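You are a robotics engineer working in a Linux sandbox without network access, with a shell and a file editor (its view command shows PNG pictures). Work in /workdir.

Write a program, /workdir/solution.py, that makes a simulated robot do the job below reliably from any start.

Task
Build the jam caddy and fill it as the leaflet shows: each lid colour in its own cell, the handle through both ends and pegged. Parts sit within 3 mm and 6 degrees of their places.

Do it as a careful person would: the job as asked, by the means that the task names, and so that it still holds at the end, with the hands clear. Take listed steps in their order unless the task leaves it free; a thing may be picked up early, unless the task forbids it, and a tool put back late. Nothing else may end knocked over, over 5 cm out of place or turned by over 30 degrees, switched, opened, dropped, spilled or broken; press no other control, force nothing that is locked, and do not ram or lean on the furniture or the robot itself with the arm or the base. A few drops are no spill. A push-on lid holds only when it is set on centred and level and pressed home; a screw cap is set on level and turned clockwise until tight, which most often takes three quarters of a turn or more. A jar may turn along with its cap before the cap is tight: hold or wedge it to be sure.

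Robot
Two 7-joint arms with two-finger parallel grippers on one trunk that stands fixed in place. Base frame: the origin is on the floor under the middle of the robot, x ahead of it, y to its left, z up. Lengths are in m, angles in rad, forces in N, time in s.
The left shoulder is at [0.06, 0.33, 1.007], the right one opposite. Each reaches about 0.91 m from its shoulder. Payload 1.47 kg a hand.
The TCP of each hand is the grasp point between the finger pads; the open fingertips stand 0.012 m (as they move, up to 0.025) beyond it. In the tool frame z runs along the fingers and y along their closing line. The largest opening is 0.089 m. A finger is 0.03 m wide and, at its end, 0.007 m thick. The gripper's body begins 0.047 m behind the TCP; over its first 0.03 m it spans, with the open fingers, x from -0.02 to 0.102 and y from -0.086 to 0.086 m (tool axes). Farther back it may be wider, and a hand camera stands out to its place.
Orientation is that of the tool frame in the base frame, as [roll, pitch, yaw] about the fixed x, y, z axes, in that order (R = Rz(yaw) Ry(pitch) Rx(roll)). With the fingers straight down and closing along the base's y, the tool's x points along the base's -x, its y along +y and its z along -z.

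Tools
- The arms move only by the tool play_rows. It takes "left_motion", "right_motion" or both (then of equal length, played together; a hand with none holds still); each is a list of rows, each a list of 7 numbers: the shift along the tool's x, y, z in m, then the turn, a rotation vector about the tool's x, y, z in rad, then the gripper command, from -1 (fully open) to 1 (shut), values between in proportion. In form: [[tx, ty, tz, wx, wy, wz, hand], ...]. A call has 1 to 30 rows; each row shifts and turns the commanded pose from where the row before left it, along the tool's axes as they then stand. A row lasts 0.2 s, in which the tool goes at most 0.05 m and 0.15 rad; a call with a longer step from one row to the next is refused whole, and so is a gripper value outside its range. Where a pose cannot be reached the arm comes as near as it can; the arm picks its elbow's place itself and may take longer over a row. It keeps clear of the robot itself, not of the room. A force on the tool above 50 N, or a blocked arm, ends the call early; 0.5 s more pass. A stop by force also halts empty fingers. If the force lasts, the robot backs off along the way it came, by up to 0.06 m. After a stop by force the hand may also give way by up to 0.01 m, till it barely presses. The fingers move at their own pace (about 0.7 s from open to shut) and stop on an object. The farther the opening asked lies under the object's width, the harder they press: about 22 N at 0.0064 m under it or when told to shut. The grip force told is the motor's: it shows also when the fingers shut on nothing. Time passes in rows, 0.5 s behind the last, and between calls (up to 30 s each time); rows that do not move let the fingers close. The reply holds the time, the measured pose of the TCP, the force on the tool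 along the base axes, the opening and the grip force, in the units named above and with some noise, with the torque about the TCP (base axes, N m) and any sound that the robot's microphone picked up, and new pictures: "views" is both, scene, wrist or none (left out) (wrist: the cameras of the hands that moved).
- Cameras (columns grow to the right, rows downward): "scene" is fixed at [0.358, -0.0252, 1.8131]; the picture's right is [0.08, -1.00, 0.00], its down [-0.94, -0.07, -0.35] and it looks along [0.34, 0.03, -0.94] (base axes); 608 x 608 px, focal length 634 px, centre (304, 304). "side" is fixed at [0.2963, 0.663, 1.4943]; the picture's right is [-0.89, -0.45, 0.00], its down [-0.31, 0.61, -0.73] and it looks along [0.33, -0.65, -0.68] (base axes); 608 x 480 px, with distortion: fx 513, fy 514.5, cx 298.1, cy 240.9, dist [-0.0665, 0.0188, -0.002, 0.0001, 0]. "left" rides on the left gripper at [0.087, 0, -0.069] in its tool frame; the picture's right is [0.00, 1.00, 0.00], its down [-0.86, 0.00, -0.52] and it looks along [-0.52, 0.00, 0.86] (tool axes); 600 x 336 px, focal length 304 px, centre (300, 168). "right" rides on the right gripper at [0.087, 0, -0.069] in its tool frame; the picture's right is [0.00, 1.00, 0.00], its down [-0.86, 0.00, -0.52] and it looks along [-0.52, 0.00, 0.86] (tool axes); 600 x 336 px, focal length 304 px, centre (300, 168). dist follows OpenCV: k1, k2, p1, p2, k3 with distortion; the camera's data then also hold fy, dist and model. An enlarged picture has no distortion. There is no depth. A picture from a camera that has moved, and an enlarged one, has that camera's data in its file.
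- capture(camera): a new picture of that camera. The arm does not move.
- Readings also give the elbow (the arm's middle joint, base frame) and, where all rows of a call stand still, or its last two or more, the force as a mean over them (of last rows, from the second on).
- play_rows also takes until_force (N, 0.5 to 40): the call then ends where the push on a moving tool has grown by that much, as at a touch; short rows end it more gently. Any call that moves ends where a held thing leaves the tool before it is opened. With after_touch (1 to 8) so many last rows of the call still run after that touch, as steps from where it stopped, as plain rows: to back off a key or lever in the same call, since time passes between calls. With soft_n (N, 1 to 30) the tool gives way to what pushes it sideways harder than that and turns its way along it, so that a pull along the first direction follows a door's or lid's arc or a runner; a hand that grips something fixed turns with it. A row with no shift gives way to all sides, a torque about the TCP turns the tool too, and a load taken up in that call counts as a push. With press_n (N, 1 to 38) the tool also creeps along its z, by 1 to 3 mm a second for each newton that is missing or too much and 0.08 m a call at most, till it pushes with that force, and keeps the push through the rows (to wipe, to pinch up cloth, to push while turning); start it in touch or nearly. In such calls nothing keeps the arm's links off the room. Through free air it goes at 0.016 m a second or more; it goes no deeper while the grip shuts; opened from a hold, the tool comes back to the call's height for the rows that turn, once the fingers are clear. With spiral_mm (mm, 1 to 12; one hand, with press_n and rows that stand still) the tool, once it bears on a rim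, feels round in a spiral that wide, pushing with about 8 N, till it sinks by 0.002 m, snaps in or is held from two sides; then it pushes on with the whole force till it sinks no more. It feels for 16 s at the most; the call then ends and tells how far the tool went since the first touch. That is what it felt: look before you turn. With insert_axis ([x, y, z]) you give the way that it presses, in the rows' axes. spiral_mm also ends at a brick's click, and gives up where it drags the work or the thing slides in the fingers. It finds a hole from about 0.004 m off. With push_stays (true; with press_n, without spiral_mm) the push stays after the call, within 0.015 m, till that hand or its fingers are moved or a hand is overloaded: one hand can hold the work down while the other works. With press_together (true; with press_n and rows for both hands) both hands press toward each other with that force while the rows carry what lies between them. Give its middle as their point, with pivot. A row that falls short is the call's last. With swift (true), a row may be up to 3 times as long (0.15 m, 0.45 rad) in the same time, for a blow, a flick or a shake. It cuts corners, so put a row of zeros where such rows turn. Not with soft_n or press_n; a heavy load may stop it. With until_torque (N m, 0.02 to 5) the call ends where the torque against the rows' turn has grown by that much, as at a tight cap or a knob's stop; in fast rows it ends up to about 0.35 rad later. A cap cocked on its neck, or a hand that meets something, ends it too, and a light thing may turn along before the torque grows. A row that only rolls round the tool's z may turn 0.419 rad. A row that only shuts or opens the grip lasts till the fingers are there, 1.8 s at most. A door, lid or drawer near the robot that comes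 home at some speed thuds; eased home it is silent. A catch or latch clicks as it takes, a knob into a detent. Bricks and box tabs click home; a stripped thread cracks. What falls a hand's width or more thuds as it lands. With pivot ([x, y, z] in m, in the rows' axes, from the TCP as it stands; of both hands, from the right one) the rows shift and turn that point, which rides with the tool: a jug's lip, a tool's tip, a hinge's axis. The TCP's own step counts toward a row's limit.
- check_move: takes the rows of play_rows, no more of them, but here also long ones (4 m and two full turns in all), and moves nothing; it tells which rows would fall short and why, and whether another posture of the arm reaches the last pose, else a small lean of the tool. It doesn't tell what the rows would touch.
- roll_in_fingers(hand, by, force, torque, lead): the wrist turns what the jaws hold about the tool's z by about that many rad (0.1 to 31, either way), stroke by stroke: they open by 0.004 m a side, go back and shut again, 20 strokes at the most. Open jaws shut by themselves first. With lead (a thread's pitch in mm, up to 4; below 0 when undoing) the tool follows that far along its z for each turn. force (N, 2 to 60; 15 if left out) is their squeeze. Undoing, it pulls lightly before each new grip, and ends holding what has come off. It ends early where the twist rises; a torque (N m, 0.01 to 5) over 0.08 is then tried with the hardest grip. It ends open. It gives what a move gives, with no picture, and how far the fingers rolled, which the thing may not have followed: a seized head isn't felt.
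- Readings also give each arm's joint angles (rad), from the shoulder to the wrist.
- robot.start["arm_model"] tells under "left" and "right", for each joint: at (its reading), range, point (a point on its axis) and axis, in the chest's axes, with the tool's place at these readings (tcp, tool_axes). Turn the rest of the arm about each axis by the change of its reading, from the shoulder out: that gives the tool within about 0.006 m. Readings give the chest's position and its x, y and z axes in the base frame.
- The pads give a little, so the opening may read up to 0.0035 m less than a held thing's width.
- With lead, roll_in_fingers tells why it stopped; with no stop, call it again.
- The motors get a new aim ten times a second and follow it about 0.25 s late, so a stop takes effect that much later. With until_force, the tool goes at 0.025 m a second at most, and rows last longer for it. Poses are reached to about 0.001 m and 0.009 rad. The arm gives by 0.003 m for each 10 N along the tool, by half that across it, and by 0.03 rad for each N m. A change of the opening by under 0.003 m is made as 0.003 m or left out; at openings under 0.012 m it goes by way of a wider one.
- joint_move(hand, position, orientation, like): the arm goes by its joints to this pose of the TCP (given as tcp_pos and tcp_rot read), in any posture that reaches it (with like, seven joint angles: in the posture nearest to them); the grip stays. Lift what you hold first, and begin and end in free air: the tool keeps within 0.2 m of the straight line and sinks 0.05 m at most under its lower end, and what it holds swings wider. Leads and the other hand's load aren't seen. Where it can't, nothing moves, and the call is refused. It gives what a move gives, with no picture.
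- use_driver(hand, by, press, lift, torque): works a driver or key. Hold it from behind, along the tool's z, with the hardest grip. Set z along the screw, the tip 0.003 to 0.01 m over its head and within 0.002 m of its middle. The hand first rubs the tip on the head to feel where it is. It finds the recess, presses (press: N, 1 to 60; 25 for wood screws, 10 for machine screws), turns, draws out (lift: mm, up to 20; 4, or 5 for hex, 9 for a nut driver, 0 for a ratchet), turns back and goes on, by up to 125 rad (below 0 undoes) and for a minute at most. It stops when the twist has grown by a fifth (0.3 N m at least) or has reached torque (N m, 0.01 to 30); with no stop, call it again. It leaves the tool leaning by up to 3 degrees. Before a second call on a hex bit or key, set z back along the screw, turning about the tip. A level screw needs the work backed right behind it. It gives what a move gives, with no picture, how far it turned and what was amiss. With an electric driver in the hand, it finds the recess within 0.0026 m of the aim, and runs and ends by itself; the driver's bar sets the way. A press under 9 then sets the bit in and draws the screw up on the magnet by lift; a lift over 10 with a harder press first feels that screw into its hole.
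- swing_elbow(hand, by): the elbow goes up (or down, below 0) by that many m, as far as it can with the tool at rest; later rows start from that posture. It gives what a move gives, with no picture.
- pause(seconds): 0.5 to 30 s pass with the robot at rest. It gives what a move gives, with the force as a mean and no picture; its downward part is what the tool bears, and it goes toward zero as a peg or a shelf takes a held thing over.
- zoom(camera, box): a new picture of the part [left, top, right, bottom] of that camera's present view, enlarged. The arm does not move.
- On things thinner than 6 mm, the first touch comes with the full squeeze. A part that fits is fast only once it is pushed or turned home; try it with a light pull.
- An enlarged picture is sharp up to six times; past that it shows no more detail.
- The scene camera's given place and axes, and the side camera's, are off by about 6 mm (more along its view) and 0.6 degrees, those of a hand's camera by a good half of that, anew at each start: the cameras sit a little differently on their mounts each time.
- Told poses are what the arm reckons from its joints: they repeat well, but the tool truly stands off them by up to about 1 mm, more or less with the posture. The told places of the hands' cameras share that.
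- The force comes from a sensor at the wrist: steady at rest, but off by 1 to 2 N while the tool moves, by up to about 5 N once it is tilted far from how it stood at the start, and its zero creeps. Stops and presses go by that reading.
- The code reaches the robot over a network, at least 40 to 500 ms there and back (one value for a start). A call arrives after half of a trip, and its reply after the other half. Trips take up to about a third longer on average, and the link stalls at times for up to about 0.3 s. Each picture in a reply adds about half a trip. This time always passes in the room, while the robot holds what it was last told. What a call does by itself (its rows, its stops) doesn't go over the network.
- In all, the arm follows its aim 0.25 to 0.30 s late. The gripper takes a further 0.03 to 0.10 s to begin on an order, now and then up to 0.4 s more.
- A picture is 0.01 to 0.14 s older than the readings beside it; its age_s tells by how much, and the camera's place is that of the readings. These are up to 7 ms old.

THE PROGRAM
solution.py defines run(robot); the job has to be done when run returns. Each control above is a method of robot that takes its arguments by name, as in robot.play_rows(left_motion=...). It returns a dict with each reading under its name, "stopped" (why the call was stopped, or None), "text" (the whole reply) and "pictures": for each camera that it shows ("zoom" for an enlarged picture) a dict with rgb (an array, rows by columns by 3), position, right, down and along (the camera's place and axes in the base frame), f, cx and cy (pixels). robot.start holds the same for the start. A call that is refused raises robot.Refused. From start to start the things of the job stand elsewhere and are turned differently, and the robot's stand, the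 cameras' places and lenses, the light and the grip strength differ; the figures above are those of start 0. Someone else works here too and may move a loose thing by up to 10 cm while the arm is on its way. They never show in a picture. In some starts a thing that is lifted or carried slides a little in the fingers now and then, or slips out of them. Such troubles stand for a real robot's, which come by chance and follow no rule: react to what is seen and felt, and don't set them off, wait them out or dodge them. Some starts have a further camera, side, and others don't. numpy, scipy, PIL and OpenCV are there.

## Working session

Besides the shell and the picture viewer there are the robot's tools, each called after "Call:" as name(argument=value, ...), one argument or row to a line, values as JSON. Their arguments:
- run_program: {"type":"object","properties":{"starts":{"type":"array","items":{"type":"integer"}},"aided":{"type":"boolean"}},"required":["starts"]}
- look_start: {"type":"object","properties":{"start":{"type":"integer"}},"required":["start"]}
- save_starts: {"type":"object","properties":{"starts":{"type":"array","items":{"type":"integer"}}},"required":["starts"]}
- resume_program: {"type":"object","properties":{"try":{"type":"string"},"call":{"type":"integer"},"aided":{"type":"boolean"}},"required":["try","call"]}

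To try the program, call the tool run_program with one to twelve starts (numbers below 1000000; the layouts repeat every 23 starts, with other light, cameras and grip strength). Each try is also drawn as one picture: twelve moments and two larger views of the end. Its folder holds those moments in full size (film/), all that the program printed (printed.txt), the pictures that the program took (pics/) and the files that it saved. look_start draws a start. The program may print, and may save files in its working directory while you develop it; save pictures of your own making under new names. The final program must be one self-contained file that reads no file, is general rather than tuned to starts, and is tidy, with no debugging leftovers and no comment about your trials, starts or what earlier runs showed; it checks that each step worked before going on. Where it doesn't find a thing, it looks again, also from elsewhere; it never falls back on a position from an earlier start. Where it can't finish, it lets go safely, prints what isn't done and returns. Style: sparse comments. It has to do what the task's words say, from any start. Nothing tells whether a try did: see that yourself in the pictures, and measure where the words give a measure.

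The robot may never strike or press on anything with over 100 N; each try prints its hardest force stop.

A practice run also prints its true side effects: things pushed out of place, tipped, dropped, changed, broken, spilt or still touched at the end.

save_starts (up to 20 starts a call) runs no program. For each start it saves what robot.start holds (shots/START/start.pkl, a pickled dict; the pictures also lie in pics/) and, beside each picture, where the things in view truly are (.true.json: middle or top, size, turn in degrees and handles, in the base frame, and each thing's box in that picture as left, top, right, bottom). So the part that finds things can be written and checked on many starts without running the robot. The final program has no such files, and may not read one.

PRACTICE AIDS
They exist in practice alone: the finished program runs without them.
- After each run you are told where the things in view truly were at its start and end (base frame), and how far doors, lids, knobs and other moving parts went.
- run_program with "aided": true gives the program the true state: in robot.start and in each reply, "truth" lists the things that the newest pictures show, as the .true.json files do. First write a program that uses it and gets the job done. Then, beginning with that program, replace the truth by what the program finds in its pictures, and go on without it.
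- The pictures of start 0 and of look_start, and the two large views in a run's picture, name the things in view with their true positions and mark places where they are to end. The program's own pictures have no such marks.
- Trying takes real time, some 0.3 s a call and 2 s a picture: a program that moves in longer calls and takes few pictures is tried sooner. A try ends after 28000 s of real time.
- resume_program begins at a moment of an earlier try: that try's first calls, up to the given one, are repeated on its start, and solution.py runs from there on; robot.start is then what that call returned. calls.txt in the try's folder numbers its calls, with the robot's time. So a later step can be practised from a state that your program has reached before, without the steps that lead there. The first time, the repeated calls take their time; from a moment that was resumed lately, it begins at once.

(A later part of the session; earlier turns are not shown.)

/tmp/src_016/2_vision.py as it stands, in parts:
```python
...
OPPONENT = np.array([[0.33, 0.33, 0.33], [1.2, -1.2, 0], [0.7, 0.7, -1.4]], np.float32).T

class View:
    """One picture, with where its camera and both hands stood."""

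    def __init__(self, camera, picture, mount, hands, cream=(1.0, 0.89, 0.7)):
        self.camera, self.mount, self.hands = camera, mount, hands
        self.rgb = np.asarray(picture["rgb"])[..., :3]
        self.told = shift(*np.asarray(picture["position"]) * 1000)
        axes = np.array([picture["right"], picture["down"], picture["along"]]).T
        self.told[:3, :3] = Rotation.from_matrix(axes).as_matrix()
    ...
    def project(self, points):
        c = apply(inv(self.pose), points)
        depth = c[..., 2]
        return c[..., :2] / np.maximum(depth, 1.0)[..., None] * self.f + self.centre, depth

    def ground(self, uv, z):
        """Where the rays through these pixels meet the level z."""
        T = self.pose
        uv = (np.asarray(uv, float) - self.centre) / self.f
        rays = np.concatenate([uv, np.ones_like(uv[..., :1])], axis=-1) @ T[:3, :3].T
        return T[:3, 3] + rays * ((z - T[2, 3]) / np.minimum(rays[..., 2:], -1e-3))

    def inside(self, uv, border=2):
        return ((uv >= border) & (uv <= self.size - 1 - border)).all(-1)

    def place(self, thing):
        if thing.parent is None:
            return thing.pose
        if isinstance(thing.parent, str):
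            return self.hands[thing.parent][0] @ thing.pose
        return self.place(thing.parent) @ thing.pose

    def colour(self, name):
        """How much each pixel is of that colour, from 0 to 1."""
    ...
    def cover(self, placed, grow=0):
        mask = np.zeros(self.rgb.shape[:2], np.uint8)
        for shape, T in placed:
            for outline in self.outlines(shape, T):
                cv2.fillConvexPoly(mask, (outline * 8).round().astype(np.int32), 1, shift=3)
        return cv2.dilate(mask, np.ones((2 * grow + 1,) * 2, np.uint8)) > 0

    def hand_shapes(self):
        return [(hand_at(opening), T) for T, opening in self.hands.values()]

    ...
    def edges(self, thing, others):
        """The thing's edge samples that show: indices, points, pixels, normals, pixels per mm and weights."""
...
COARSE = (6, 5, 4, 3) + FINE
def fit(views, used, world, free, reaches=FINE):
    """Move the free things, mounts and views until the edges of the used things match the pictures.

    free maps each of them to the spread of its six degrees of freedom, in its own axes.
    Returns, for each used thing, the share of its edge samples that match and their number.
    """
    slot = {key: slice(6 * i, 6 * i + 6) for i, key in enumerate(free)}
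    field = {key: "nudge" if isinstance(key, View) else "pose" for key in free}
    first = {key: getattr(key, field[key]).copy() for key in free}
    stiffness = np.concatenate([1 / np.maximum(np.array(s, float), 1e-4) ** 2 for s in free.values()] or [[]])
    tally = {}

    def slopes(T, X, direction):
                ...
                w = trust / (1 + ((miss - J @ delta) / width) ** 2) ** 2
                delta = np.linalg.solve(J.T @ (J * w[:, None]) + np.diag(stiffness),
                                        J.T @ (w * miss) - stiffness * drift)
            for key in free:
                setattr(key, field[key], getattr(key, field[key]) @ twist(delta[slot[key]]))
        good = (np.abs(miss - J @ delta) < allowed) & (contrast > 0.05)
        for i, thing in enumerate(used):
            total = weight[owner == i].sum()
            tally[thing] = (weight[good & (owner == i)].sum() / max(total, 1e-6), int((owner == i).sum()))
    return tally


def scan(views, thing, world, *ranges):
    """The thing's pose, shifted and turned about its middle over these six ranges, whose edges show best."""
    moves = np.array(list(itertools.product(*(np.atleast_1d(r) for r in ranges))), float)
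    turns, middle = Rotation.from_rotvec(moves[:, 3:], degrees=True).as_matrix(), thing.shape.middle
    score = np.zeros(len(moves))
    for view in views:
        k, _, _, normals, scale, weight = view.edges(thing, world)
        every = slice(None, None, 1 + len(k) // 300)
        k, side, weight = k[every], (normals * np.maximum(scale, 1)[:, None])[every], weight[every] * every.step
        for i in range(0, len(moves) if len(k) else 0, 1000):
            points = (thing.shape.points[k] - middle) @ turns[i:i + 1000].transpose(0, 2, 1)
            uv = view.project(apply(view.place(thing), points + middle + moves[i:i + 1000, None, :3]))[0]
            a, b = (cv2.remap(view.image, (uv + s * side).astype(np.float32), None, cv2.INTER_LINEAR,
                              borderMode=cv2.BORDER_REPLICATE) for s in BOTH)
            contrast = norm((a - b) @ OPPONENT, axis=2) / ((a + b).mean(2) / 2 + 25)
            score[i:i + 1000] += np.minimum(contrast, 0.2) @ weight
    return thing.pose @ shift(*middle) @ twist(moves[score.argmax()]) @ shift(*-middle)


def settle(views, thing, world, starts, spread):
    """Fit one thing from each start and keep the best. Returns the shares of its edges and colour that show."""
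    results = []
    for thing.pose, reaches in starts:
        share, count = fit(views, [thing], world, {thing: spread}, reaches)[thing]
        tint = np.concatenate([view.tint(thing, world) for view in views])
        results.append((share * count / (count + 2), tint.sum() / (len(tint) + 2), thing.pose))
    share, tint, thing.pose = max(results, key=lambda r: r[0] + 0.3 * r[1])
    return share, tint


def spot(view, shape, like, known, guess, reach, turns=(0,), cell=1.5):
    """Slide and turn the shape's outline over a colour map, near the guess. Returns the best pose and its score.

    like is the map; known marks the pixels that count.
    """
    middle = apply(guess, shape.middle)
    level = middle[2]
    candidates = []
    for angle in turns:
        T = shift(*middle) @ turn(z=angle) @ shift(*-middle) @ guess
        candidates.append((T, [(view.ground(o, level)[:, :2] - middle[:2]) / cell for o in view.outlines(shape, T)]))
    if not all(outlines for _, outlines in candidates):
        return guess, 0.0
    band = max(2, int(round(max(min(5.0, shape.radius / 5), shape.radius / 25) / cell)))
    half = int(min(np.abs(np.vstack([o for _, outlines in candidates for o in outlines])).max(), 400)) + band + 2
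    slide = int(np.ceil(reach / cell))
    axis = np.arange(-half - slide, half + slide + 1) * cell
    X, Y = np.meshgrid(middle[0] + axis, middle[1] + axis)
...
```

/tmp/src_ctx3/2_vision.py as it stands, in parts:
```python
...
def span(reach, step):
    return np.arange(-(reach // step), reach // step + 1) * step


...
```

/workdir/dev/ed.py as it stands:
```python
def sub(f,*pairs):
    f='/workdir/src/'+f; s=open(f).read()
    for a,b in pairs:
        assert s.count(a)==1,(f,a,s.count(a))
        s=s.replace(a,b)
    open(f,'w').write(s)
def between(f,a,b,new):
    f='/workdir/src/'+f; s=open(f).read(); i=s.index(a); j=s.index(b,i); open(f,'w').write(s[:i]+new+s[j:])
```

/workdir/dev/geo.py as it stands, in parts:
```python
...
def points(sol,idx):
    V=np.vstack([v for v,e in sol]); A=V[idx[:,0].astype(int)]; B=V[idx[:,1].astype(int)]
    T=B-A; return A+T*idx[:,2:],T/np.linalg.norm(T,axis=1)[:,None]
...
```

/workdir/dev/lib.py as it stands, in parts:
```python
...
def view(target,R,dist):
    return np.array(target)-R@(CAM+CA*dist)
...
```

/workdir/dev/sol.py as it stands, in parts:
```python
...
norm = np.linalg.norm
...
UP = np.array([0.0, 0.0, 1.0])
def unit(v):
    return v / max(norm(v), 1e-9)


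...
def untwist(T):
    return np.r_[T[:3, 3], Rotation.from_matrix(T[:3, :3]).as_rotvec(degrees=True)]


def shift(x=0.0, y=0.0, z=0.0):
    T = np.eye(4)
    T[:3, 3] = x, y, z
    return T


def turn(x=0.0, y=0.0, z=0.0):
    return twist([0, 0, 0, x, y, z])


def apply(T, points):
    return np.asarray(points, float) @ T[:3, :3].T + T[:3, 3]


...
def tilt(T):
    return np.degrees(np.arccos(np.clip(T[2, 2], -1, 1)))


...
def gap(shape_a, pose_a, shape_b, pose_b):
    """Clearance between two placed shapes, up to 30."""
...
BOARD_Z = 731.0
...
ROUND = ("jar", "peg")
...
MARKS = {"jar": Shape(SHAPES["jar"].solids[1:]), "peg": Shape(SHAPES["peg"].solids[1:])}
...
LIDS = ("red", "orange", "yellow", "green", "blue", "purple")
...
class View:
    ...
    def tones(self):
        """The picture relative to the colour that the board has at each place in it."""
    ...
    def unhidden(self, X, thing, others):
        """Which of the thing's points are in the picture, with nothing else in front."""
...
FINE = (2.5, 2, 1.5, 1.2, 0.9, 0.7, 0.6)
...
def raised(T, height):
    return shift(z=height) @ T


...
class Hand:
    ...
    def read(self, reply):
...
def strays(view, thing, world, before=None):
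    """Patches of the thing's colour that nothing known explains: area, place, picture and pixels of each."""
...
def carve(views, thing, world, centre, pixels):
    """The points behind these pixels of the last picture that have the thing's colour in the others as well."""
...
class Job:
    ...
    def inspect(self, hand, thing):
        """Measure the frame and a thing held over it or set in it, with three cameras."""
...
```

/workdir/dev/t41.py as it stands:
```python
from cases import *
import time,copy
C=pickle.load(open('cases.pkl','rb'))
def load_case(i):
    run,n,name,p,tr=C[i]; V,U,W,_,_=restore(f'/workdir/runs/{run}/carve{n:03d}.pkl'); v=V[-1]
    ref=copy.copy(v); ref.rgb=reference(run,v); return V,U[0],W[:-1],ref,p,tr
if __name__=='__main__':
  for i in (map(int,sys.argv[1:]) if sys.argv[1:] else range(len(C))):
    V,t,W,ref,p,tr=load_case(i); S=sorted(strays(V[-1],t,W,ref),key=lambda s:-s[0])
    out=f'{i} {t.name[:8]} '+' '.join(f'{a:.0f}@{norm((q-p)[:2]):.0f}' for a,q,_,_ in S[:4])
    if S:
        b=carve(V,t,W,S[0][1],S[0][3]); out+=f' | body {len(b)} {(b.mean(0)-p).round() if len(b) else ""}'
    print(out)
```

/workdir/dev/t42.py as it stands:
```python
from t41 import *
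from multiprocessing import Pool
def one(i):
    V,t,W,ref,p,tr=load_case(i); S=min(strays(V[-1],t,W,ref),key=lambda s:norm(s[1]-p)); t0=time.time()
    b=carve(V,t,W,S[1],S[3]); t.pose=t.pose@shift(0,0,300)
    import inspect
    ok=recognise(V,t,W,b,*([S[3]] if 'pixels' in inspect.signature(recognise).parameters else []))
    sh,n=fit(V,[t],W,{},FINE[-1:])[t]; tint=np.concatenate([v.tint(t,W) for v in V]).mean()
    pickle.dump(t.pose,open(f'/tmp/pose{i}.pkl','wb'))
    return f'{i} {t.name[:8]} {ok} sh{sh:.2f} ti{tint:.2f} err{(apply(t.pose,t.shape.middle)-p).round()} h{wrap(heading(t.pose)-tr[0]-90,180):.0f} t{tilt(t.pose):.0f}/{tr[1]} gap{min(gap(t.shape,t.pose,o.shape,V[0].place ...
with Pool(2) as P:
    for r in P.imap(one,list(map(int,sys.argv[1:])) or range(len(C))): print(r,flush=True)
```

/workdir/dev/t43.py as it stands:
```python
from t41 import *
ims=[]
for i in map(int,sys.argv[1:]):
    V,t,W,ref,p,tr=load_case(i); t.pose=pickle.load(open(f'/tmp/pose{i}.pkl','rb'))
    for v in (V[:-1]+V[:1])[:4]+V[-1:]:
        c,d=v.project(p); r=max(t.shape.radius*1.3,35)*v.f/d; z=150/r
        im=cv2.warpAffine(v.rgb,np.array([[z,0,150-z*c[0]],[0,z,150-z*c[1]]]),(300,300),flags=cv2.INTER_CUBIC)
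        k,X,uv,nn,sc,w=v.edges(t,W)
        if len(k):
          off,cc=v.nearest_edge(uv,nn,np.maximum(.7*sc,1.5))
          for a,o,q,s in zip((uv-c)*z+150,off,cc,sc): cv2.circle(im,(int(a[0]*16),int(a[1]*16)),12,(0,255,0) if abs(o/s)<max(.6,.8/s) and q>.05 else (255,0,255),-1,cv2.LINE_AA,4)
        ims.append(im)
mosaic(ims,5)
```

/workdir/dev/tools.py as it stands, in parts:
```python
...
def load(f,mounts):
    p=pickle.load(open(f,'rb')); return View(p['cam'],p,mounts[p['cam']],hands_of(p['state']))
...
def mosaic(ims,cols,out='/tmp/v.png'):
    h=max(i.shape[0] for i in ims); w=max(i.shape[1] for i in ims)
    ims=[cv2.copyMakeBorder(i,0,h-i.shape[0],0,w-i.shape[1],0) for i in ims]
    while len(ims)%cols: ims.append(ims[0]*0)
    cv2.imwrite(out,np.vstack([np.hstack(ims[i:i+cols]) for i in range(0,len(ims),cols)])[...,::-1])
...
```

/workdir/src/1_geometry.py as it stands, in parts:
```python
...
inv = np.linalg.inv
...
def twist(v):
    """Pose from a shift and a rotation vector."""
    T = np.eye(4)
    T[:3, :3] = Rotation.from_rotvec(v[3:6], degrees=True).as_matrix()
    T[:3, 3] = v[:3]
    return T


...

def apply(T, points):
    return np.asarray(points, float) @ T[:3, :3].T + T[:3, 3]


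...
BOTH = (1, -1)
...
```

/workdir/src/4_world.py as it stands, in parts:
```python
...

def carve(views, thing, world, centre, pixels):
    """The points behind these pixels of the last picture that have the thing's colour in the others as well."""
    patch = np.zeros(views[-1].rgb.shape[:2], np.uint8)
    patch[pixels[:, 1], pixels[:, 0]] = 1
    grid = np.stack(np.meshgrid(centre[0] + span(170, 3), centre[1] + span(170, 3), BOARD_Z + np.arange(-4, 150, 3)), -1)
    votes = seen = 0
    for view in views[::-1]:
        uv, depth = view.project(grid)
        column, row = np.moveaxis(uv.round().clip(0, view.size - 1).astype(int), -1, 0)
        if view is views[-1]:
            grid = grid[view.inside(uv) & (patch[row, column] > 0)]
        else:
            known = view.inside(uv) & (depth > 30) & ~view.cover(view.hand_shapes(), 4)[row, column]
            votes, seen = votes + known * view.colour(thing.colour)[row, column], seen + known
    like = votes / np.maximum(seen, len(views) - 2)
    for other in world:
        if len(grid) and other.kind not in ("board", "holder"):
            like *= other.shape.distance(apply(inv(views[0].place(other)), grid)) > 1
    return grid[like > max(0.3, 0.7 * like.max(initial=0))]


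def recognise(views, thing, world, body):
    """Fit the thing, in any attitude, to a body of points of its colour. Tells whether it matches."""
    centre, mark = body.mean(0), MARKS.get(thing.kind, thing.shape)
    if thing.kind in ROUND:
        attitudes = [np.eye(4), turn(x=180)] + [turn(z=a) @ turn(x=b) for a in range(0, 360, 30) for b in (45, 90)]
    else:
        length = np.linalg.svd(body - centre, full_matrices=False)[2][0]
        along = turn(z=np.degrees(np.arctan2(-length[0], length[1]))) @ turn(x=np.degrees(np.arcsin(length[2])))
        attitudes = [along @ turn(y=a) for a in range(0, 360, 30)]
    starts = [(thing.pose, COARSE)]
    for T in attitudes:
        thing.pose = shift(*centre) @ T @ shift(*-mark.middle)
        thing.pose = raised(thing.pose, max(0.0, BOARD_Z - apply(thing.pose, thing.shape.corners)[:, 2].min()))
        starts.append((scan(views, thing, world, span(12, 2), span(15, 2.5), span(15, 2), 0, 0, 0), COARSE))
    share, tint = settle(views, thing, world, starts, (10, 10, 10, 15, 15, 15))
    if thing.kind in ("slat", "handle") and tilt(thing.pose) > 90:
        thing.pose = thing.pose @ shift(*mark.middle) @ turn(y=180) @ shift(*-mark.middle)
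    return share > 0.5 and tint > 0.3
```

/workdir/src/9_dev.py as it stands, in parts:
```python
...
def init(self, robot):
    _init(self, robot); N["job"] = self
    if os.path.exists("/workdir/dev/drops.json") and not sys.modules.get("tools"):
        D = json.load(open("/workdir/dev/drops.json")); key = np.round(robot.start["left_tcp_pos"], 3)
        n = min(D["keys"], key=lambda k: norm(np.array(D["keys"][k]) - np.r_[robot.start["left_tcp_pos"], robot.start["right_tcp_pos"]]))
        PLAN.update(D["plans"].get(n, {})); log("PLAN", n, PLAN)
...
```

View /tmp/v.png

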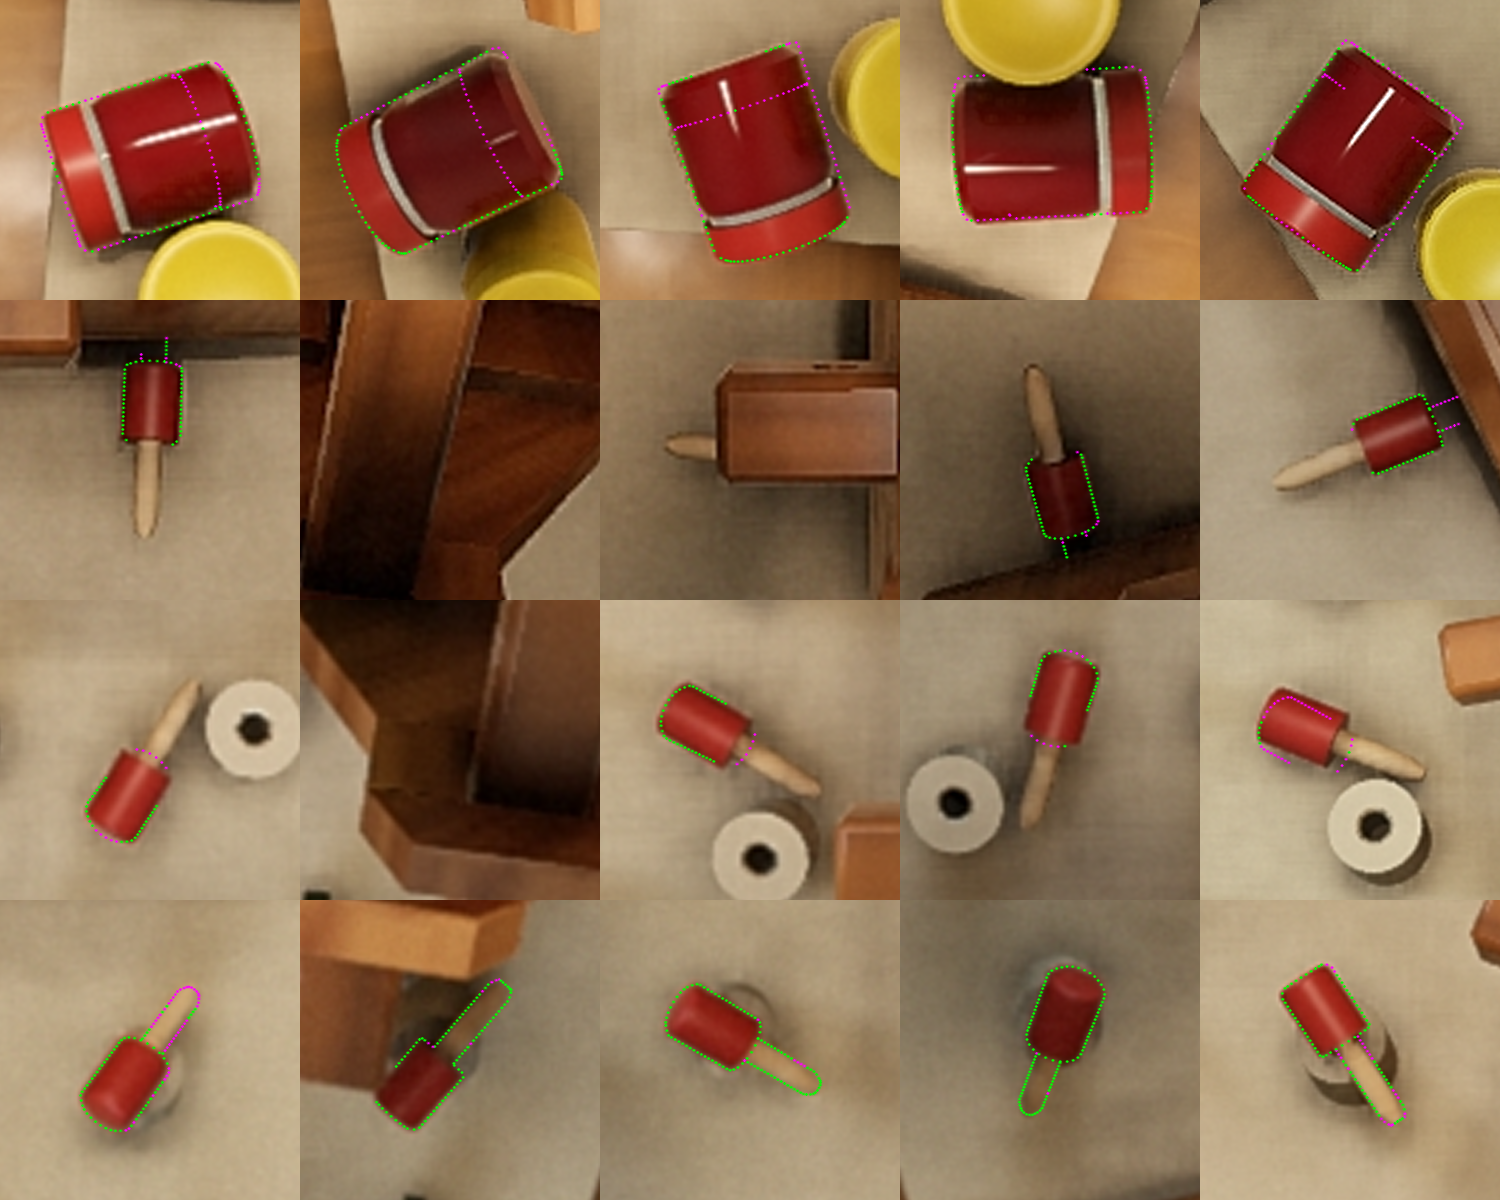

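```bash
cd /workdir && cat > /tmp/e.py <<'E'
import sys; sys.path.insert(0,'/workdir/dev')
from ed import *
sub('2_vision.py',('total, 1e-6), int((owner == i).sum()))','total, 1e-6), total)'),('the share of its edge samples that match and their number','the share of its edge samples that match and their whole weight'),
 ('''        share, count = fit(views, [thing], world, {thing: spread}, reaches)[thing]
        tint = np.concatenate([view.tint(thing, world) for view in views])
        results.append((share * count / (count + 2), tint.sum() / (len(tint) + 2), thing.pose))
    share, tint, thing.pose = max(results, key=lambda r: r[0] + 0.3 * r[1])
''','''        share, weight = fit(views, [thing], world, {thing: spread}, reaches)[thing]
        results.append((share * weight / (weight + 1), tinted(views, thing, world), thing.pose))
    share, tint, thing.pose = max(results, key=lambda r: r[0] + 0.3 * r[1])
'''),
 ('def settle(views','''def tinted(views, thing, world):
    tint = np.concatenate([view.tint(thing, world) for view in views])
    return tint.sum() / (len(tint) + 2)


def settle(views'''))
s=open('/workdir/src/4_world.py').read()
s=s[:s.index('def recognise(')]+'''def about(point, T):
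    return shift(*point) @ T @ shift(*-np.asarray(point))


def recognise(views, thing, world, body, pixels):
    """Fit the thing, in any attitude, to a body of points of its colour. Tells whether it matches."""
    shape, mark = thing.shape, MARKS.get(thing.kind, thing.shape)
    centre, results = body.mean(0), []
    sightline = unit(centre - views[-1].pose[:3, 3])

    def judge(pose):
        thing.pose = raised(pose, max(0.0, BOARD_Z - apply(pose, shape.corners)[:, 2].min()))
        thing.pose = scan(views, thing, world, span(10, 2), span(15, 2.5), span(12, 2), 0, 0, 0)
        share, weight = fit(views, [thing], world, {thing: (10, 10, 10, 15, 15, 15)}, COARSE)[thing]
        tint = tinted(views, thing, world)
        explained = views[-1].cover([(shape, thing.pose)], 4)[pixels[:, 1], pixels[:, 0]].mean()
        sunk = -min(gap(shape, thing.pose, o.shape, views[0].place(o)) for o in world if o.kind != "holder")
        worth = (share - 0.35) * weight * (0.5 + tint) * (0.5 + explained) * np.clip(1.5 - sunk / 4, 0.1, 1)
        results.append((worth, share > 0.5 and tint > 0.4 and explained > 0.5 and sunk < 4, thing.pose))

    if thing.kind in ROUND:
        attitudes = [np.eye(4), turn(x=180)] + [turn(z=a) @ turn(x=b) for a in range(0, 360, 30) for b in (45, 90)]
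    else:
        length = np.linalg.svd(body - centre, full_matrices=False)[2][0]
        level, pitch = turn(z=np.degrees(np.arctan2(-length[0], length[1]))), np.degrees(np.arcsin(length[2]))
        attitudes = [shift(*(depth * sightline)) @ level @ turn(x=a) @ turn(y=b)
                     for a, depth in ((pitch, 0), (pitch, 20), (0, 20), (0, 45)) for b in range(0, 180, 30)]
    for T in attitudes:
        judge(shift(*centre) @ T @ shift(*-mark.middle))
    twins = {"peg": about(mark.middle, turn(x=180)), "handle": about(shape.middle, turn(y=90))}
    for _, _, pose in sorted(results, key=lambda result: -result[0])[:3]:
        judge(pose @ twins.get(thing.kind, about(shape.middle, turn(y=180))))
    _, matches, thing.pose = max(results, key=lambda result: result[0])
    if thing.kind in ("slat", "handle") and tilt(thing.pose) > 90:
        thing.pose = thing.pose @ about(shape.middle, turn(y=180))
    return matches
'''
open('/workdir/src/4_world.py','w').write(s)
E
python3 /tmp/e.py && ./build.sh && cd dev && OMP_NUM_THREADS=1 OPENBLAS_NUM_THREADS=1 python3 t42.py 2 25 28 7 10 13 17 8 9 11 12 15 16 18 19 5 31 32 22 20 23
```

```text
2 long div True sh0.51 ti0.93 err[0. 0. 7.] h0 t61/90 gap-1 15s
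25 long div False sh0.00 ti0.33 err[ -4.   5. -21.] h-10 t90/0 gap-4 14s
28 long div True sh0.91 ti0.79 err[ 0. -0. -1.] h0 t0/0 gap-1 16s
7 handle True sh0.91 ti0.98 err[ 0. -1.  2.] h1 t3/180 gap-0 15s
10 handle True sh0.73 ti0.96 err[0. 0. 1.] h-1 t89/90 gap-0 15s
13 handle True sh0.83 ti0.96 err[ 1. -1.  1.] h-0 t3/0 gap0 15s
17 handle True sh0.72 ti0.96 err[-0.  2.  4.] h-0 t3/0 gap4 15s
8 peg True sh0.84 ti1.00 err[ 0.  0. -0.] h57 t72/75 gap1 9s
9 peg True sh0.55 ti0.91 err[1. 0. 0.] h27 t86/90 gap-0 7s
11 peg True sh0.69 ti0.98 err[ 0.  1. -2.] h-74 t89/90 gap-1 8s
12 peg True sh0.85 ti0.94 err[1. 2. 2.] h-1 t90/90 gap-1 7s
15 peg True sh0.79 ti1.00 err[0. 1. 1.] h1 t92/90 gap1 9s
16 peg True sh0.92 ti0.99 err[ 0.  1. -1.] h-9 t7/8 gap-8 9s
18 peg True sh0.78 ti1.00 err[-1. -1. -3.] h-1 t89/90 gap-2 7s
19 peg True sh0.93 ti0.99 err[ 0.  0. -1.] h7 t87/90 gap-1 10s
5 red jar True sh0.68 ti0.83 err[-0. -1.  1.] h1 t89/90 gap0 12s
31 red jar True sh0.60 ti0.75 err[-1. -2. -2.] h3 t89/90 gap-2 11s
32 red jar True sh0.61 ti0.73 err[ 0. -0. -1.] h5 t91/90 gap-1 12s
22 long div True sh0.91 ti0.96 err[0. 0. 0.] h0 t116/115 gap-1 16s
20 slat True sh0.85 ti1.00 err[1. 1. 1.] h-0 t89/90 gap-0 13s
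23 slat True sh0.84 ti1.00 err[1. 0. 1.] h0 t41/139 gap0 14s
```

```bash
cd /workdir/dev && python3 t43.py 2 25 17 && python3 - <<'E'
from t41 import *
for i in (2,25):
    V,t,W,ref,p,tr=load_case(i); S=min(strays(V[-1],t,W,ref),key=lambda s:norm(s[1]-p)); b=carve(V,t,W,S[1],S[3])
    L=np.linalg.svd(b-b.mean(0),full_matrices=False)[2][0]; print(np.degrees(np.arctan2(-L[0],L[1])),np.degrees(np.arcsin(L[2])),tr,[ (round(float(x),0)) for x in np.percentile(b[:,2],[0,25,50,75,100])], untwist(V[0].mount.pose))
E
```

```text
-172.0368273969337 30.499676435570464 (-71.0, 90, [0.731, 0.743]) [727.0, 739.0, 754.0, 778.0, 880.0] [ 1.94 -2.82  0.51  0.15  0.08 -0.01]
-178.41270921792363 27.272218884839713 (-78.0, 0, [0.731, 0.765]) [727.0, 739.0, 754.0, 769.0, 880.0] [-1.26 -0.05 -4.26 -0.3  -0.06  0.06]
```

View /tmp/v.png

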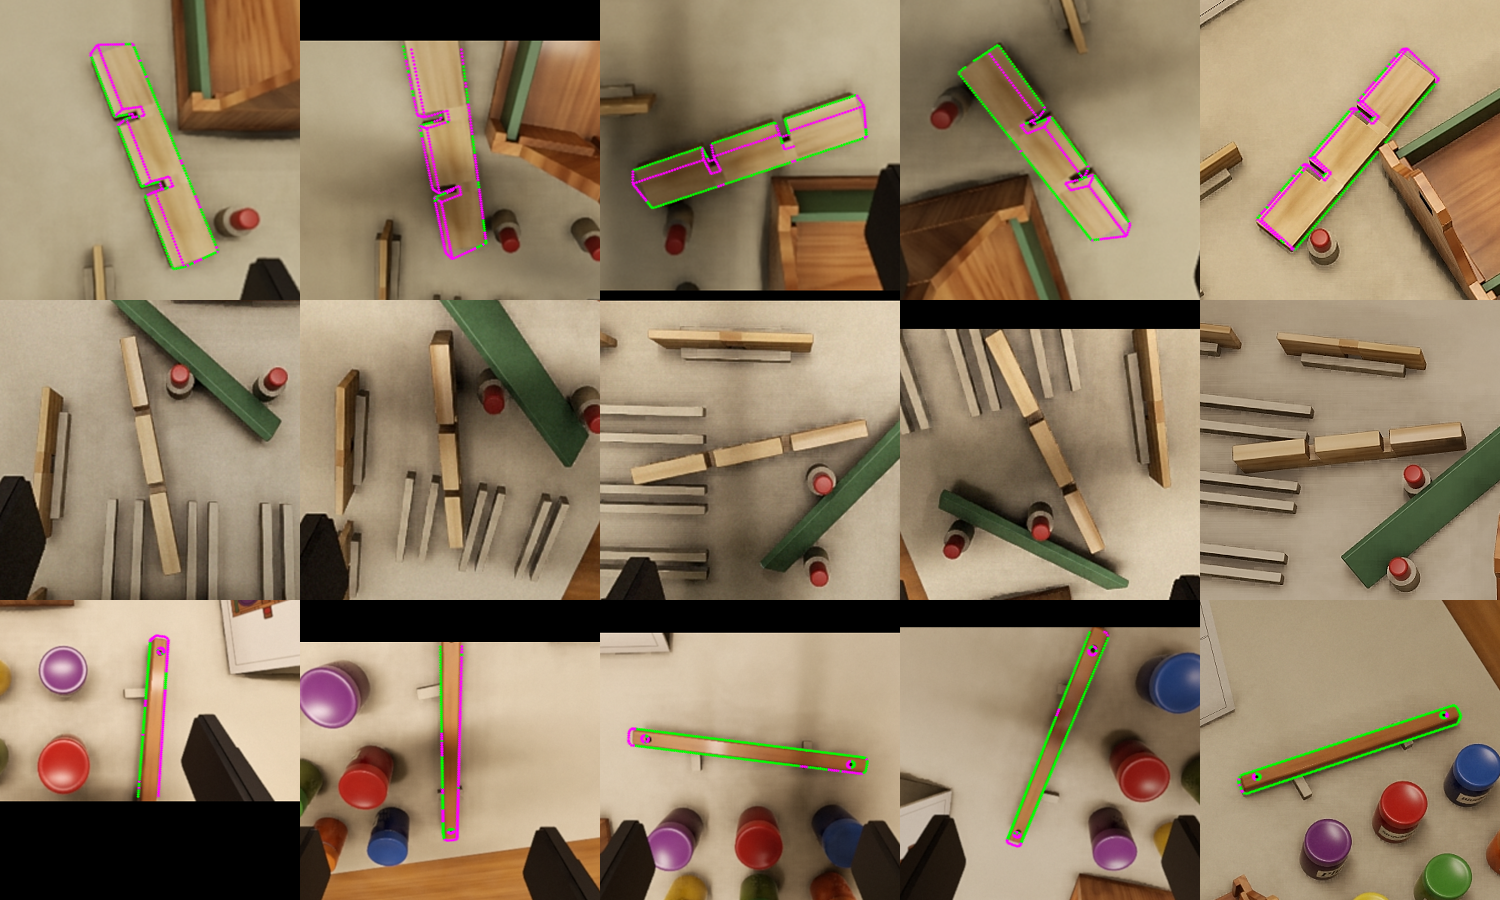

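```bash
cd /workdir && cat > /tmp/e.py <<'E'
import sys; sys.path.insert(0,'/workdir/dev')
from ed import *
between('2_vision.py','def scan(','def tinted(','''def plainest(views, thing, world, poses):
    """The one of these poses, all near the thing's own in attitude, at which its edges show best."""
    score = np.zeros(len(poses))
    for view in views:
        k, _, _, normals, scale, weight = view.edges(thing, world)
        every = slice(None, None, 1 + len(k) // 300)
        k, side, weight = k[every], (normals * np.maximum(scale, 1)[:, None])[every], weight[every] * every.step
        for i in range(0, len(poses) if len(k) else 0, 1000):
            placed = view.place(thing) @ inv(thing.pose) @ poses[i:i + 1000]
            uv = view.project(apply(placed, thing.shape.points[k]))[0]
            a, b = (sample(view.image, uv + s * side) for s in BOTH)
            contrast = norm((a - b) @ OPPONENT, axis=2) / ((a + b).mean(2) / 2 + 25)
            score[i:i + 1000] += np.minimum(contrast, 0.2) @ weight
    return poses[score.argmax()]


def scan(views, thing, world, *ranges):
    """The thing's pose, shifted and turned about its middle over these six ranges, whose edges show best."""
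    moves = twist(np.array(list(itertools.product(*(np.atleast_1d(r) for r in ranges))), float))
    return plainest(views, thing, world, thing.pose @ about(thing.shape.middle, moves))


''')
sub('2_vision.py',('class View:','''def sample(image, uv):
    return cv2.remap(image, uv.astype(np.float32), None, cv2.INTER_LINEAR, borderMode=cv2.BORDER_REPLICATE)


class View:'''))
sub('1_geometry.py',('''    """Pose from a shift and a rotation vector."""
    T = np.eye(4)
    T[:3, :3] = Rotation.from_rotvec(v[3:6], degrees=True).as_matrix()
    T[:3, 3] = v[:3]
''','''    """Pose from a shift and a rotation vector, or poses from rows of them."""
    v = np.array(v, float)
    T = np.tile(np.eye(4), v.shape[:-1] + (1, 1))
    T[..., :3, :3] = Rotation.from_rotvec(v[..., 3:], degrees=True).as_matrix()
    T[..., :3, 3] = v[..., :3]
'''),('''def apply(T, points):
    return np.asarray(points, float) @ T[:3, :3].T + T[:3, 3]
''','''def about(point, T):
    return shift(*point) @ T @ shift(*-np.asarray(point))


def apply(T, points):
    return np.asarray(points, float) @ T[..., :3, :3].swapaxes(-1, -2) + (T[:3, 3] if T.ndim == 2 else T[:, None, :3, 3])
'''))
sub('2_vision.py',('T = shift(*middle) @ turn(z=angle) @ shift(*-middle) @ guess','T = about(middle, turn(z=angle)) @ guess'))
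s=open('/workdir/src/4_world.py').read()
s=s[:s.index('def carve(')]+'''def placings(views, thing, pixels):
    """Poses of the thing's coloured part, unrolled, that lie behind these pixels of the last picture."""
    centre, heights = pixels.mean(0), BOARD_Z + np.arange(-6, 150, 3 if thing.kind in ROUND else 6)
    if thing.kind in ROUND:
        poses, line = [shift(*views[-1].ground(centre, z)) for z in heights], span(3, 3)
    else:
        way = np.linalg.svd(pixels - centre, full_matrices=False)[2][0]
        ends = centre + np.outer(np.percentile((pixels - centre) @ way, (1, 99)), way)
        poses, length = [], np.ptp(thing.shape.corners[:, 1])
        for levels in itertools.product(heights, heights):
            a, b = map(views[-1].ground, ends, levels)
            x, y, z = unit(b - a)
            if norm(b - a) < length + 20:
                poses += [shift(*(a + b) / 2) @ turn(z=np.degrees(np.arctan2(-x, y))) @ turn(x=np.degrees(np.arcsin(z)))
                          @ shift(y=s * (length - norm(b - a)) / 2) for s in (-1, 0, 1)]
        line = span(length / 2 - 5, 8)
    if not poses:
        return np.zeros((0, 4, 4))
    poses, votes, seen = np.array(poses), 0, 1
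    for view in views:
        uv = view.project(apply(poses, np.outer(line, (0, 1, 0))))[0]
        known = view.inside(uv) * (1 - sample(view.cover(view.hand_shapes(), 4).astype(np.float32), uv))
        votes, seen = votes + (known * sample(view.colour(thing.colour), uv)).sum(1), seen + known.sum(1)
    return poses[votes / seen > max(0.3, 0.8 * (votes / seen).max())]


def recognise(views, thing, world, pixels):
    """Fit the thing, in any attitude, to a patch of its colour in the last picture. Tells whether it matches."""
    shape, mark, results = thing.shape, MARKS.get(thing.kind, thing.shape), []

    def judge(pose):
        thing.pose = raised(pose, max(0.0, BOARD_Z - apply(pose, shape.corners)[:, 2].min()))
        thing.pose = scan(views, thing, world, span(10, 2), span(15, 2.5), span(12, 2), 0, 0, 0)
        share, weight = fit(views, [thing], world, {thing: (10, 10, 10, 15, 15, 15)}, COARSE)[thing]
        tint = tinted(views, thing, world)
        explained = views[-1].cover([(shape, thing.pose)], 4)[pixels[:, 1], pixels[:, 0]].mean()
        sunk = -min(gap(shape, thing.pose, o.shape, views[0].place(o)) for o in world if o.kind != "holder")
        worth = (share - 0.35) * weight * (0.5 + tint) * (0.5 + explained) * np.clip(1.5 - sunk / 4, 0.1, 1)
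        results.append((worth, share > 0.5 and tint > 0.4 and explained > 0.5 and sunk < 4, thing.pose))

    poses = placings(views, thing, pixels)
    if not len(poses):
        return False
    if thing.kind in ROUND:
        attitudes = [np.eye(4), turn(x=180)] + [turn(z=a) @ turn(x=b) for a in range(0, 360, 30) for b in (45, 90)]
    else:
        attitudes = [turn(y=a) for a in range(0, 180, 15)]
    for T in attitudes:
        rolled = poses @ T @ shift(*-mark.middle)
        thing.pose = rolled[len(rolled) // 2]
        judge(plainest(views, thing, world, rolled))
    twins = {"peg": about(mark.middle, turn(x=180)), "handle": about(shape.middle, turn(y=90))}
    for _, _, pose in sorted(results, key=lambda result: -result[0])[:3]:
        judge(pose @ twins.get(thing.kind, about(shape.middle, turn(y=180))))
    _, matches, thing.pose = max(results, key=lambda result: result[0])
    if thing.kind in ("slat", "handle") and tilt(thing.pose) > 90:
        thing.pose = thing.pose @ about(shape.middle, turn(y=180))
    return matches
'''
open('/workdir/src/4_world.py','w').write(s)
s=open('/workdir/dev/t42.py').read()
s=s.replace("b=carve(V,t,W,S[1],S[3]); ","").replace("ok=recognise(V,t,W,b,*([S[3]] if 'pixels' in inspect.signature(recognise).parameters else []))","ok=recognise(V,t,W,S[3])")
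open('/workdir/dev/t42.py','w').write(s)
E
python3 /tmp/e.py && ./build.sh && cd dev && OMP_NUM_THREADS=1 OPENBLAS_NUM_THREADS=1 python3 t42.py
```

```text
0 slat True sh0.89 ti0.96 err[1. 2. 5.] h-0 t1/0 gap0 8s
1 slat True sh0.87 ti0.97 err[1. 1. 3.] h0 t1/0 gap0 8s
2 long div True sh0.78 ti0.93 err[1. 1. 1.] h0 t88/90 gap-0 9s
3 purple j True sh0.83 ti0.86 err[ 0. -0.  1.] h-8 t0/0 gap-2 12s
4 orange j True sh0.65 ti0.77 err[-0.  0.  2.] h12 t179/0 gap2 11s
5 red jar True sh0.69 ti0.84 err[-0. -1.  1.] h3 t89/90 gap0 12s
6 purple j True sh0.74 ti0.90 err[-0. -1.  1.] h-8 t1/0 gap0 13s
7 handle True sh0.91 ti0.98 err[ 0. -1.  2.] h1 t3/180 gap-0 9s
8 peg True sh0.84 ti1.00 err[ 0.  0. -0.] h-40 t72/75 gap1 10s
9 peg True sh0.56 ti0.91 err[0. 0. 0.] h-57 t87/90 gap-0 7s
10 handle True sh0.73 ti0.96 err[0. 0. 1.] h-1 t89/90 gap-0 9s
11 peg True sh0.69 ti0.97 err[ 0.  1. -2.] h-22 t88/90 gap-1 8s
12 peg True sh0.83 ti0.92 err[1. 2. 2.] h-4 t90/90 gap-1 6s
13 handle True sh0.83 ti0.96 err[ 1. -1.  1.] h-0 t3/0 gap0 9s
14 peg True sh0.97 ti0.99 err[0. 1. 1.] h-1 t1/1 gap-1 10s
15 peg True sh0.79 ti0.99 err[0. 1. 1.] h-16 t92/90 gap0 10s
16 peg True sh0.91 ti0.99 err[ 0.  1. -1.] h55 t7/8 gap-8 10s
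17 handle True sh0.72 ti0.96 err[-0.  2.  5.] h-0 t3/0 gap4 9s
18 peg True sh0.81 ti1.00 err[-0. -1. -3.] h-3 t88/90 gap-3 7s
19 peg True sh0.93 ti0.99 err[-0.  0. -1.] h49 t89/90 gap-1 9s
20 slat True sh0.85 ti1.00 err[1. 1. 1.] h-0 t89/90 gap-0 8s
21 slat True sh0.94 ti0.98 err[-0.  0. -0.] h0 t1/0 gap-1 7s
22 long div True sh0.91 ti0.96 err[0. 0. 0.] h0 t116/115 gap-1 10s
23 slat True sh0.84 ti1.00 err[1. 0. 1.] h0 t41/139 gap0 8s
24 slat True sh0.98 ti1.00 err[ 1. -0.  1.] h-1 t45/45 gap0 8s
25 long div True sh0.60 ti0.84 err[ 1. -1.  4.] h-0 t1/0 gap3 9s
26 slat True sh0.93 ti0.93 err[ 1. -0.  1.] h-0 t0/0 gap-0 8s
27 slat True sh0.95 ti1.00 err[ 0. -0.  1.] h-0 t86/95 gap-0 8s
28 long div True sh0.89 ti0.77 err[-2. -1. -1.] h0 t7/0 gap-2 11s
29 yellow j True sh0.72 ti0.83 err[ 0. -1. -0.] h-5 t2/0 gap-1 12s
30 purple j True sh0.78 ti0.91 err[-0. -1. -0.] h-12 t2/0 gap-1 13s
31 red jar True sh0.59 ti0.73 err[-0. -2. -2.] h-2 t91/90 gap-2 12s
32 red jar True sh0.62 ti0.73 err[ 0. -0. -1.] h7 t91/90 gap-1 13s
33 yellow j True sh0.65 ti0.82 err[-0.  0.  0.] h-8 t3/0 gap-1 13s
```

```bash
cd /workdir/dev && cat > t44.py <<'E'
from t41 import *
for i,c in enumerate(C):
    if 'jar' not in c[2]: continue
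    V,t,W,ref,p,tr=load_case(i); P=pickle.load(open(f'/tmp/pose{i}.pkl','rb')); out=[]
    for t.pose in (P,P@about(t.shape.middle,turn(y=180))):
        sh,w=fit(V,[t],W,{t:(2,)*6},FINE)[t]
        X=apply(t.pose,MARKS['jar'].core); vals=[]
        for v in V:
            Y=X[v.unhidden(X,t,W)]
            if len(Y): uv=v.project(Y)[0][None]; vals.append((sample(v.colour(t.colour),uv)*sample(v.tones.max(2),uv)).ravel())
        out.append(f't{tilt(t.pose):.0f} sh{sh:.2f} w{w:.0f} tint{tinted(V,t,W):.2f} viv{np.concatenate(vals).mean():.2f}')
    print(i,t.name,tr[1],*out,sep=' | ')
E
python3 t44.py
```

```text
3 | purple jar | 0 | t0 sh0.83 w456 tint0.86 viv0.54 | t179 sh0.78 w423 tint0.75 viv0.48
4 | orange jar | 0 | t179 sh0.65 w526 tint0.77 viv0.81 | t1 sh0.71 w497 tint0.77 viv0.86
5 | red jar | 90 | t90 sh0.69 w654 tint0.84 viv0.50 | t90 sh0.64 w636 tint0.68 viv0.56
6 | purple jar | 0 | t1 sh0.76 w519 tint0.90 viv0.68 | t179 sh0.77 w471 tint0.75 viv0.56
29 | yellow jar | 0 | t1 sh0.74 w436 tint0.82 viv0.91 | t179 sh0.69 w457 tint0.82 viv0.88
30 | purple jar | 0 | t2 sh0.82 w399 tint0.91 viv0.71 | t179 sh0.70 w450 tint0.79 viv0.61
31 | red jar | 90 | t89 sh0.63 w569 tint0.73 viv0.60 | t90 sh0.56 w600 tint0.85 viv0.51
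32 | red jar | 90 | t91 sh0.63 w564 tint0.73 viv0.69 | t89 sh0.52 w582 tint0.87 viv0.57
33 | yellow jar | 0 | t2 sh0.67 w463 tint0.82 viv0.89 | t175 sh0.60 w479 tint0.81 viv0.86
```

```bash
cd /workdir/dev && cat > t45.py <<'E'
from t41 import *
rows={}; ims=[]
for i in (4,5,6,17,29,31):
    V,t,W,ref,p,tr=load_case(i)
    if t.kind=='jar' and i!=4: t.pose=pickle.load(open(f'/tmp/pose{i}.pkl','rb')); W=W+[t]
    for j in (o for o in W if o.kind=='jar'):
      for v in V:
        T=v.place(j); eye=apply(inv(T),v.pose[:3,3]); a=np.radians(np.arange(0,360,10)); ring=np.c_[np.cos(a),np.sin(a),0*a]
        for name,P,Nn in [('top',ring*14+(0,0,58),ring*0+UP),('lid',ring*23+(0,0,51),ring),('band',ring*22+(0,0,43.5),ring),('jam38',ring*23+(0,0,38),ring),('jam7',ring*23+(0,0,7),ring),('base',ring*12,ring*0-UP)]:
            r=eye-P; ok=(r*Nn).sum(1)/norm(r,axis=1)>.35; X=apply(T,P[ok]); X=X[v.unhidden(X,j,W)]
            if len(X): rows.setdefault((j.colour,name,tilt(T)>45),[]).append(np.median(sample(v.tones,v.project(X)[0][None])[0],0))
for c in LIDS:
  for ly in (False,True):
    s=' '.join(f"{n}{np.median(rows[c,n,ly],0).round(2)}" for n in ('top','lid','band','jam38','jam7','base') if (c,n,ly) in rows)
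    if s: print(c,ly,s)
V,t,W,ref,p,tr=load_case(17); V2,*_=load_case(29)
mosaic([cv2.resize(v.rgb,None,fx=1.2,fy=1.2) for v in (V[0],V[2],V2[0],V2[3])],2)
E
python3 t45.py
```

```text
red False top[1.01 0.28 0.25] lid[0.62 0.2  0.17] band[0.46 0.11 0.1 ] jam38[0.43 0.16 0.12] jam7[0.37 0.23 0.19]
red True top[0.42 0.26 0.23] lid[0.72 0.19 0.18] band[0.95 0.94 1.03] jam38[0.89 0.64 0.68] jam7[0.8  0.18 0.15]
orange False top[1.24 0.87 0.33] lid[0.75 0.39 0.17] band[0.7 0.3 0.1] jam38[0.7  0.3  0.11] jam7[0.61 0.37 0.26]
orange True top[0.79 0.44 0.19]
yellow False top[1.16 1.14 0.33] lid[0.76 0.62 0.16] band[0.73 0.58 0.13] jam38[0.76 0.6  0.16] jam7[0.59 0.5  0.32]
green False top[0.46 0.82 0.36] lid[0.31 0.5  0.2 ] band[0.36 0.46 0.15] jam38[0.38 0.44 0.14] jam7[0.36 0.36 0.22]
blue False top[0.32 0.51 1.12] lid[0.25 0.37 0.75] band[0.18 0.2  0.4 ] jam38[0.19 0.19 0.32] jam7[0.29 0.26 0.28]
purple False top[0.71 0.38 0.85] lid[0.38 0.2  0.32] band[0.23 0.12 0.14] jam38[0.29 0.18 0.2 ] jam7[0.53 0.47 0.45]
```

View /tmp/v.png

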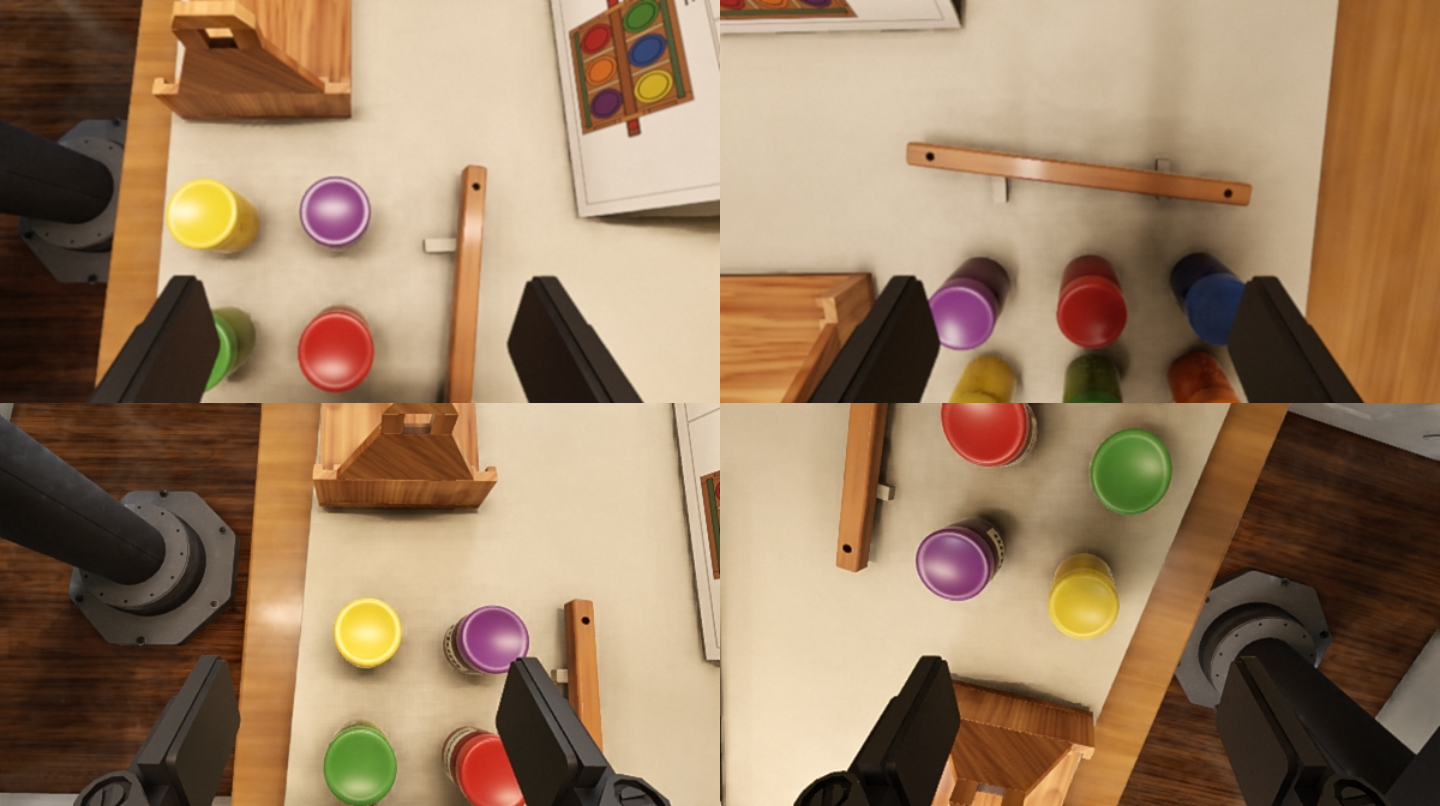

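```bash
cd /workdir/dev && cat > t46.py <<'E'
from t41 import *
for i in (5,31,32):
    V,t,W,ref,p,tr=load_case(i); P=pickle.load(open(f'/tmp/pose{i}.pkl','rb'))
    up=unit(P[2,:3]*(1,1,0))*23; z=np.arange(2,58,2.)
    L=np.array([apply(P@turn(z=a),up+np.outer(z,UP)) for a in (-40,-20,0,20,40)])
    prof=np.vstack([sample(v.tones.min(2),v.project(L)[0]) for v in V])
    print(i,(np.median(prof,0)*100).astype(int))
print(z.astype(int))
E
python3 t46.py
```

```text
5 [ 31  22  22  22  24  23  59  59  14  13  13  13  60 122 121 118  96 100 116 120 120 117  22  13  13  13  13   7]
31 [17 13 12 12 12 12 12 12 12 12 12 12 13 13 13 13 14 14 14 13 48 88 46 26 25 24 24 25]
32 [ 9 14 14 14 14 15 15 15 15 15 15 16 17 17 17 17 17 18 18 17 46 90 55 32 30 31 30 30]
[ 2  4  6  8 10 12 14 16 18 20 22 24 26 28 30 32 34 36 38 40 42 44 46 48 50 52 54 56]
```

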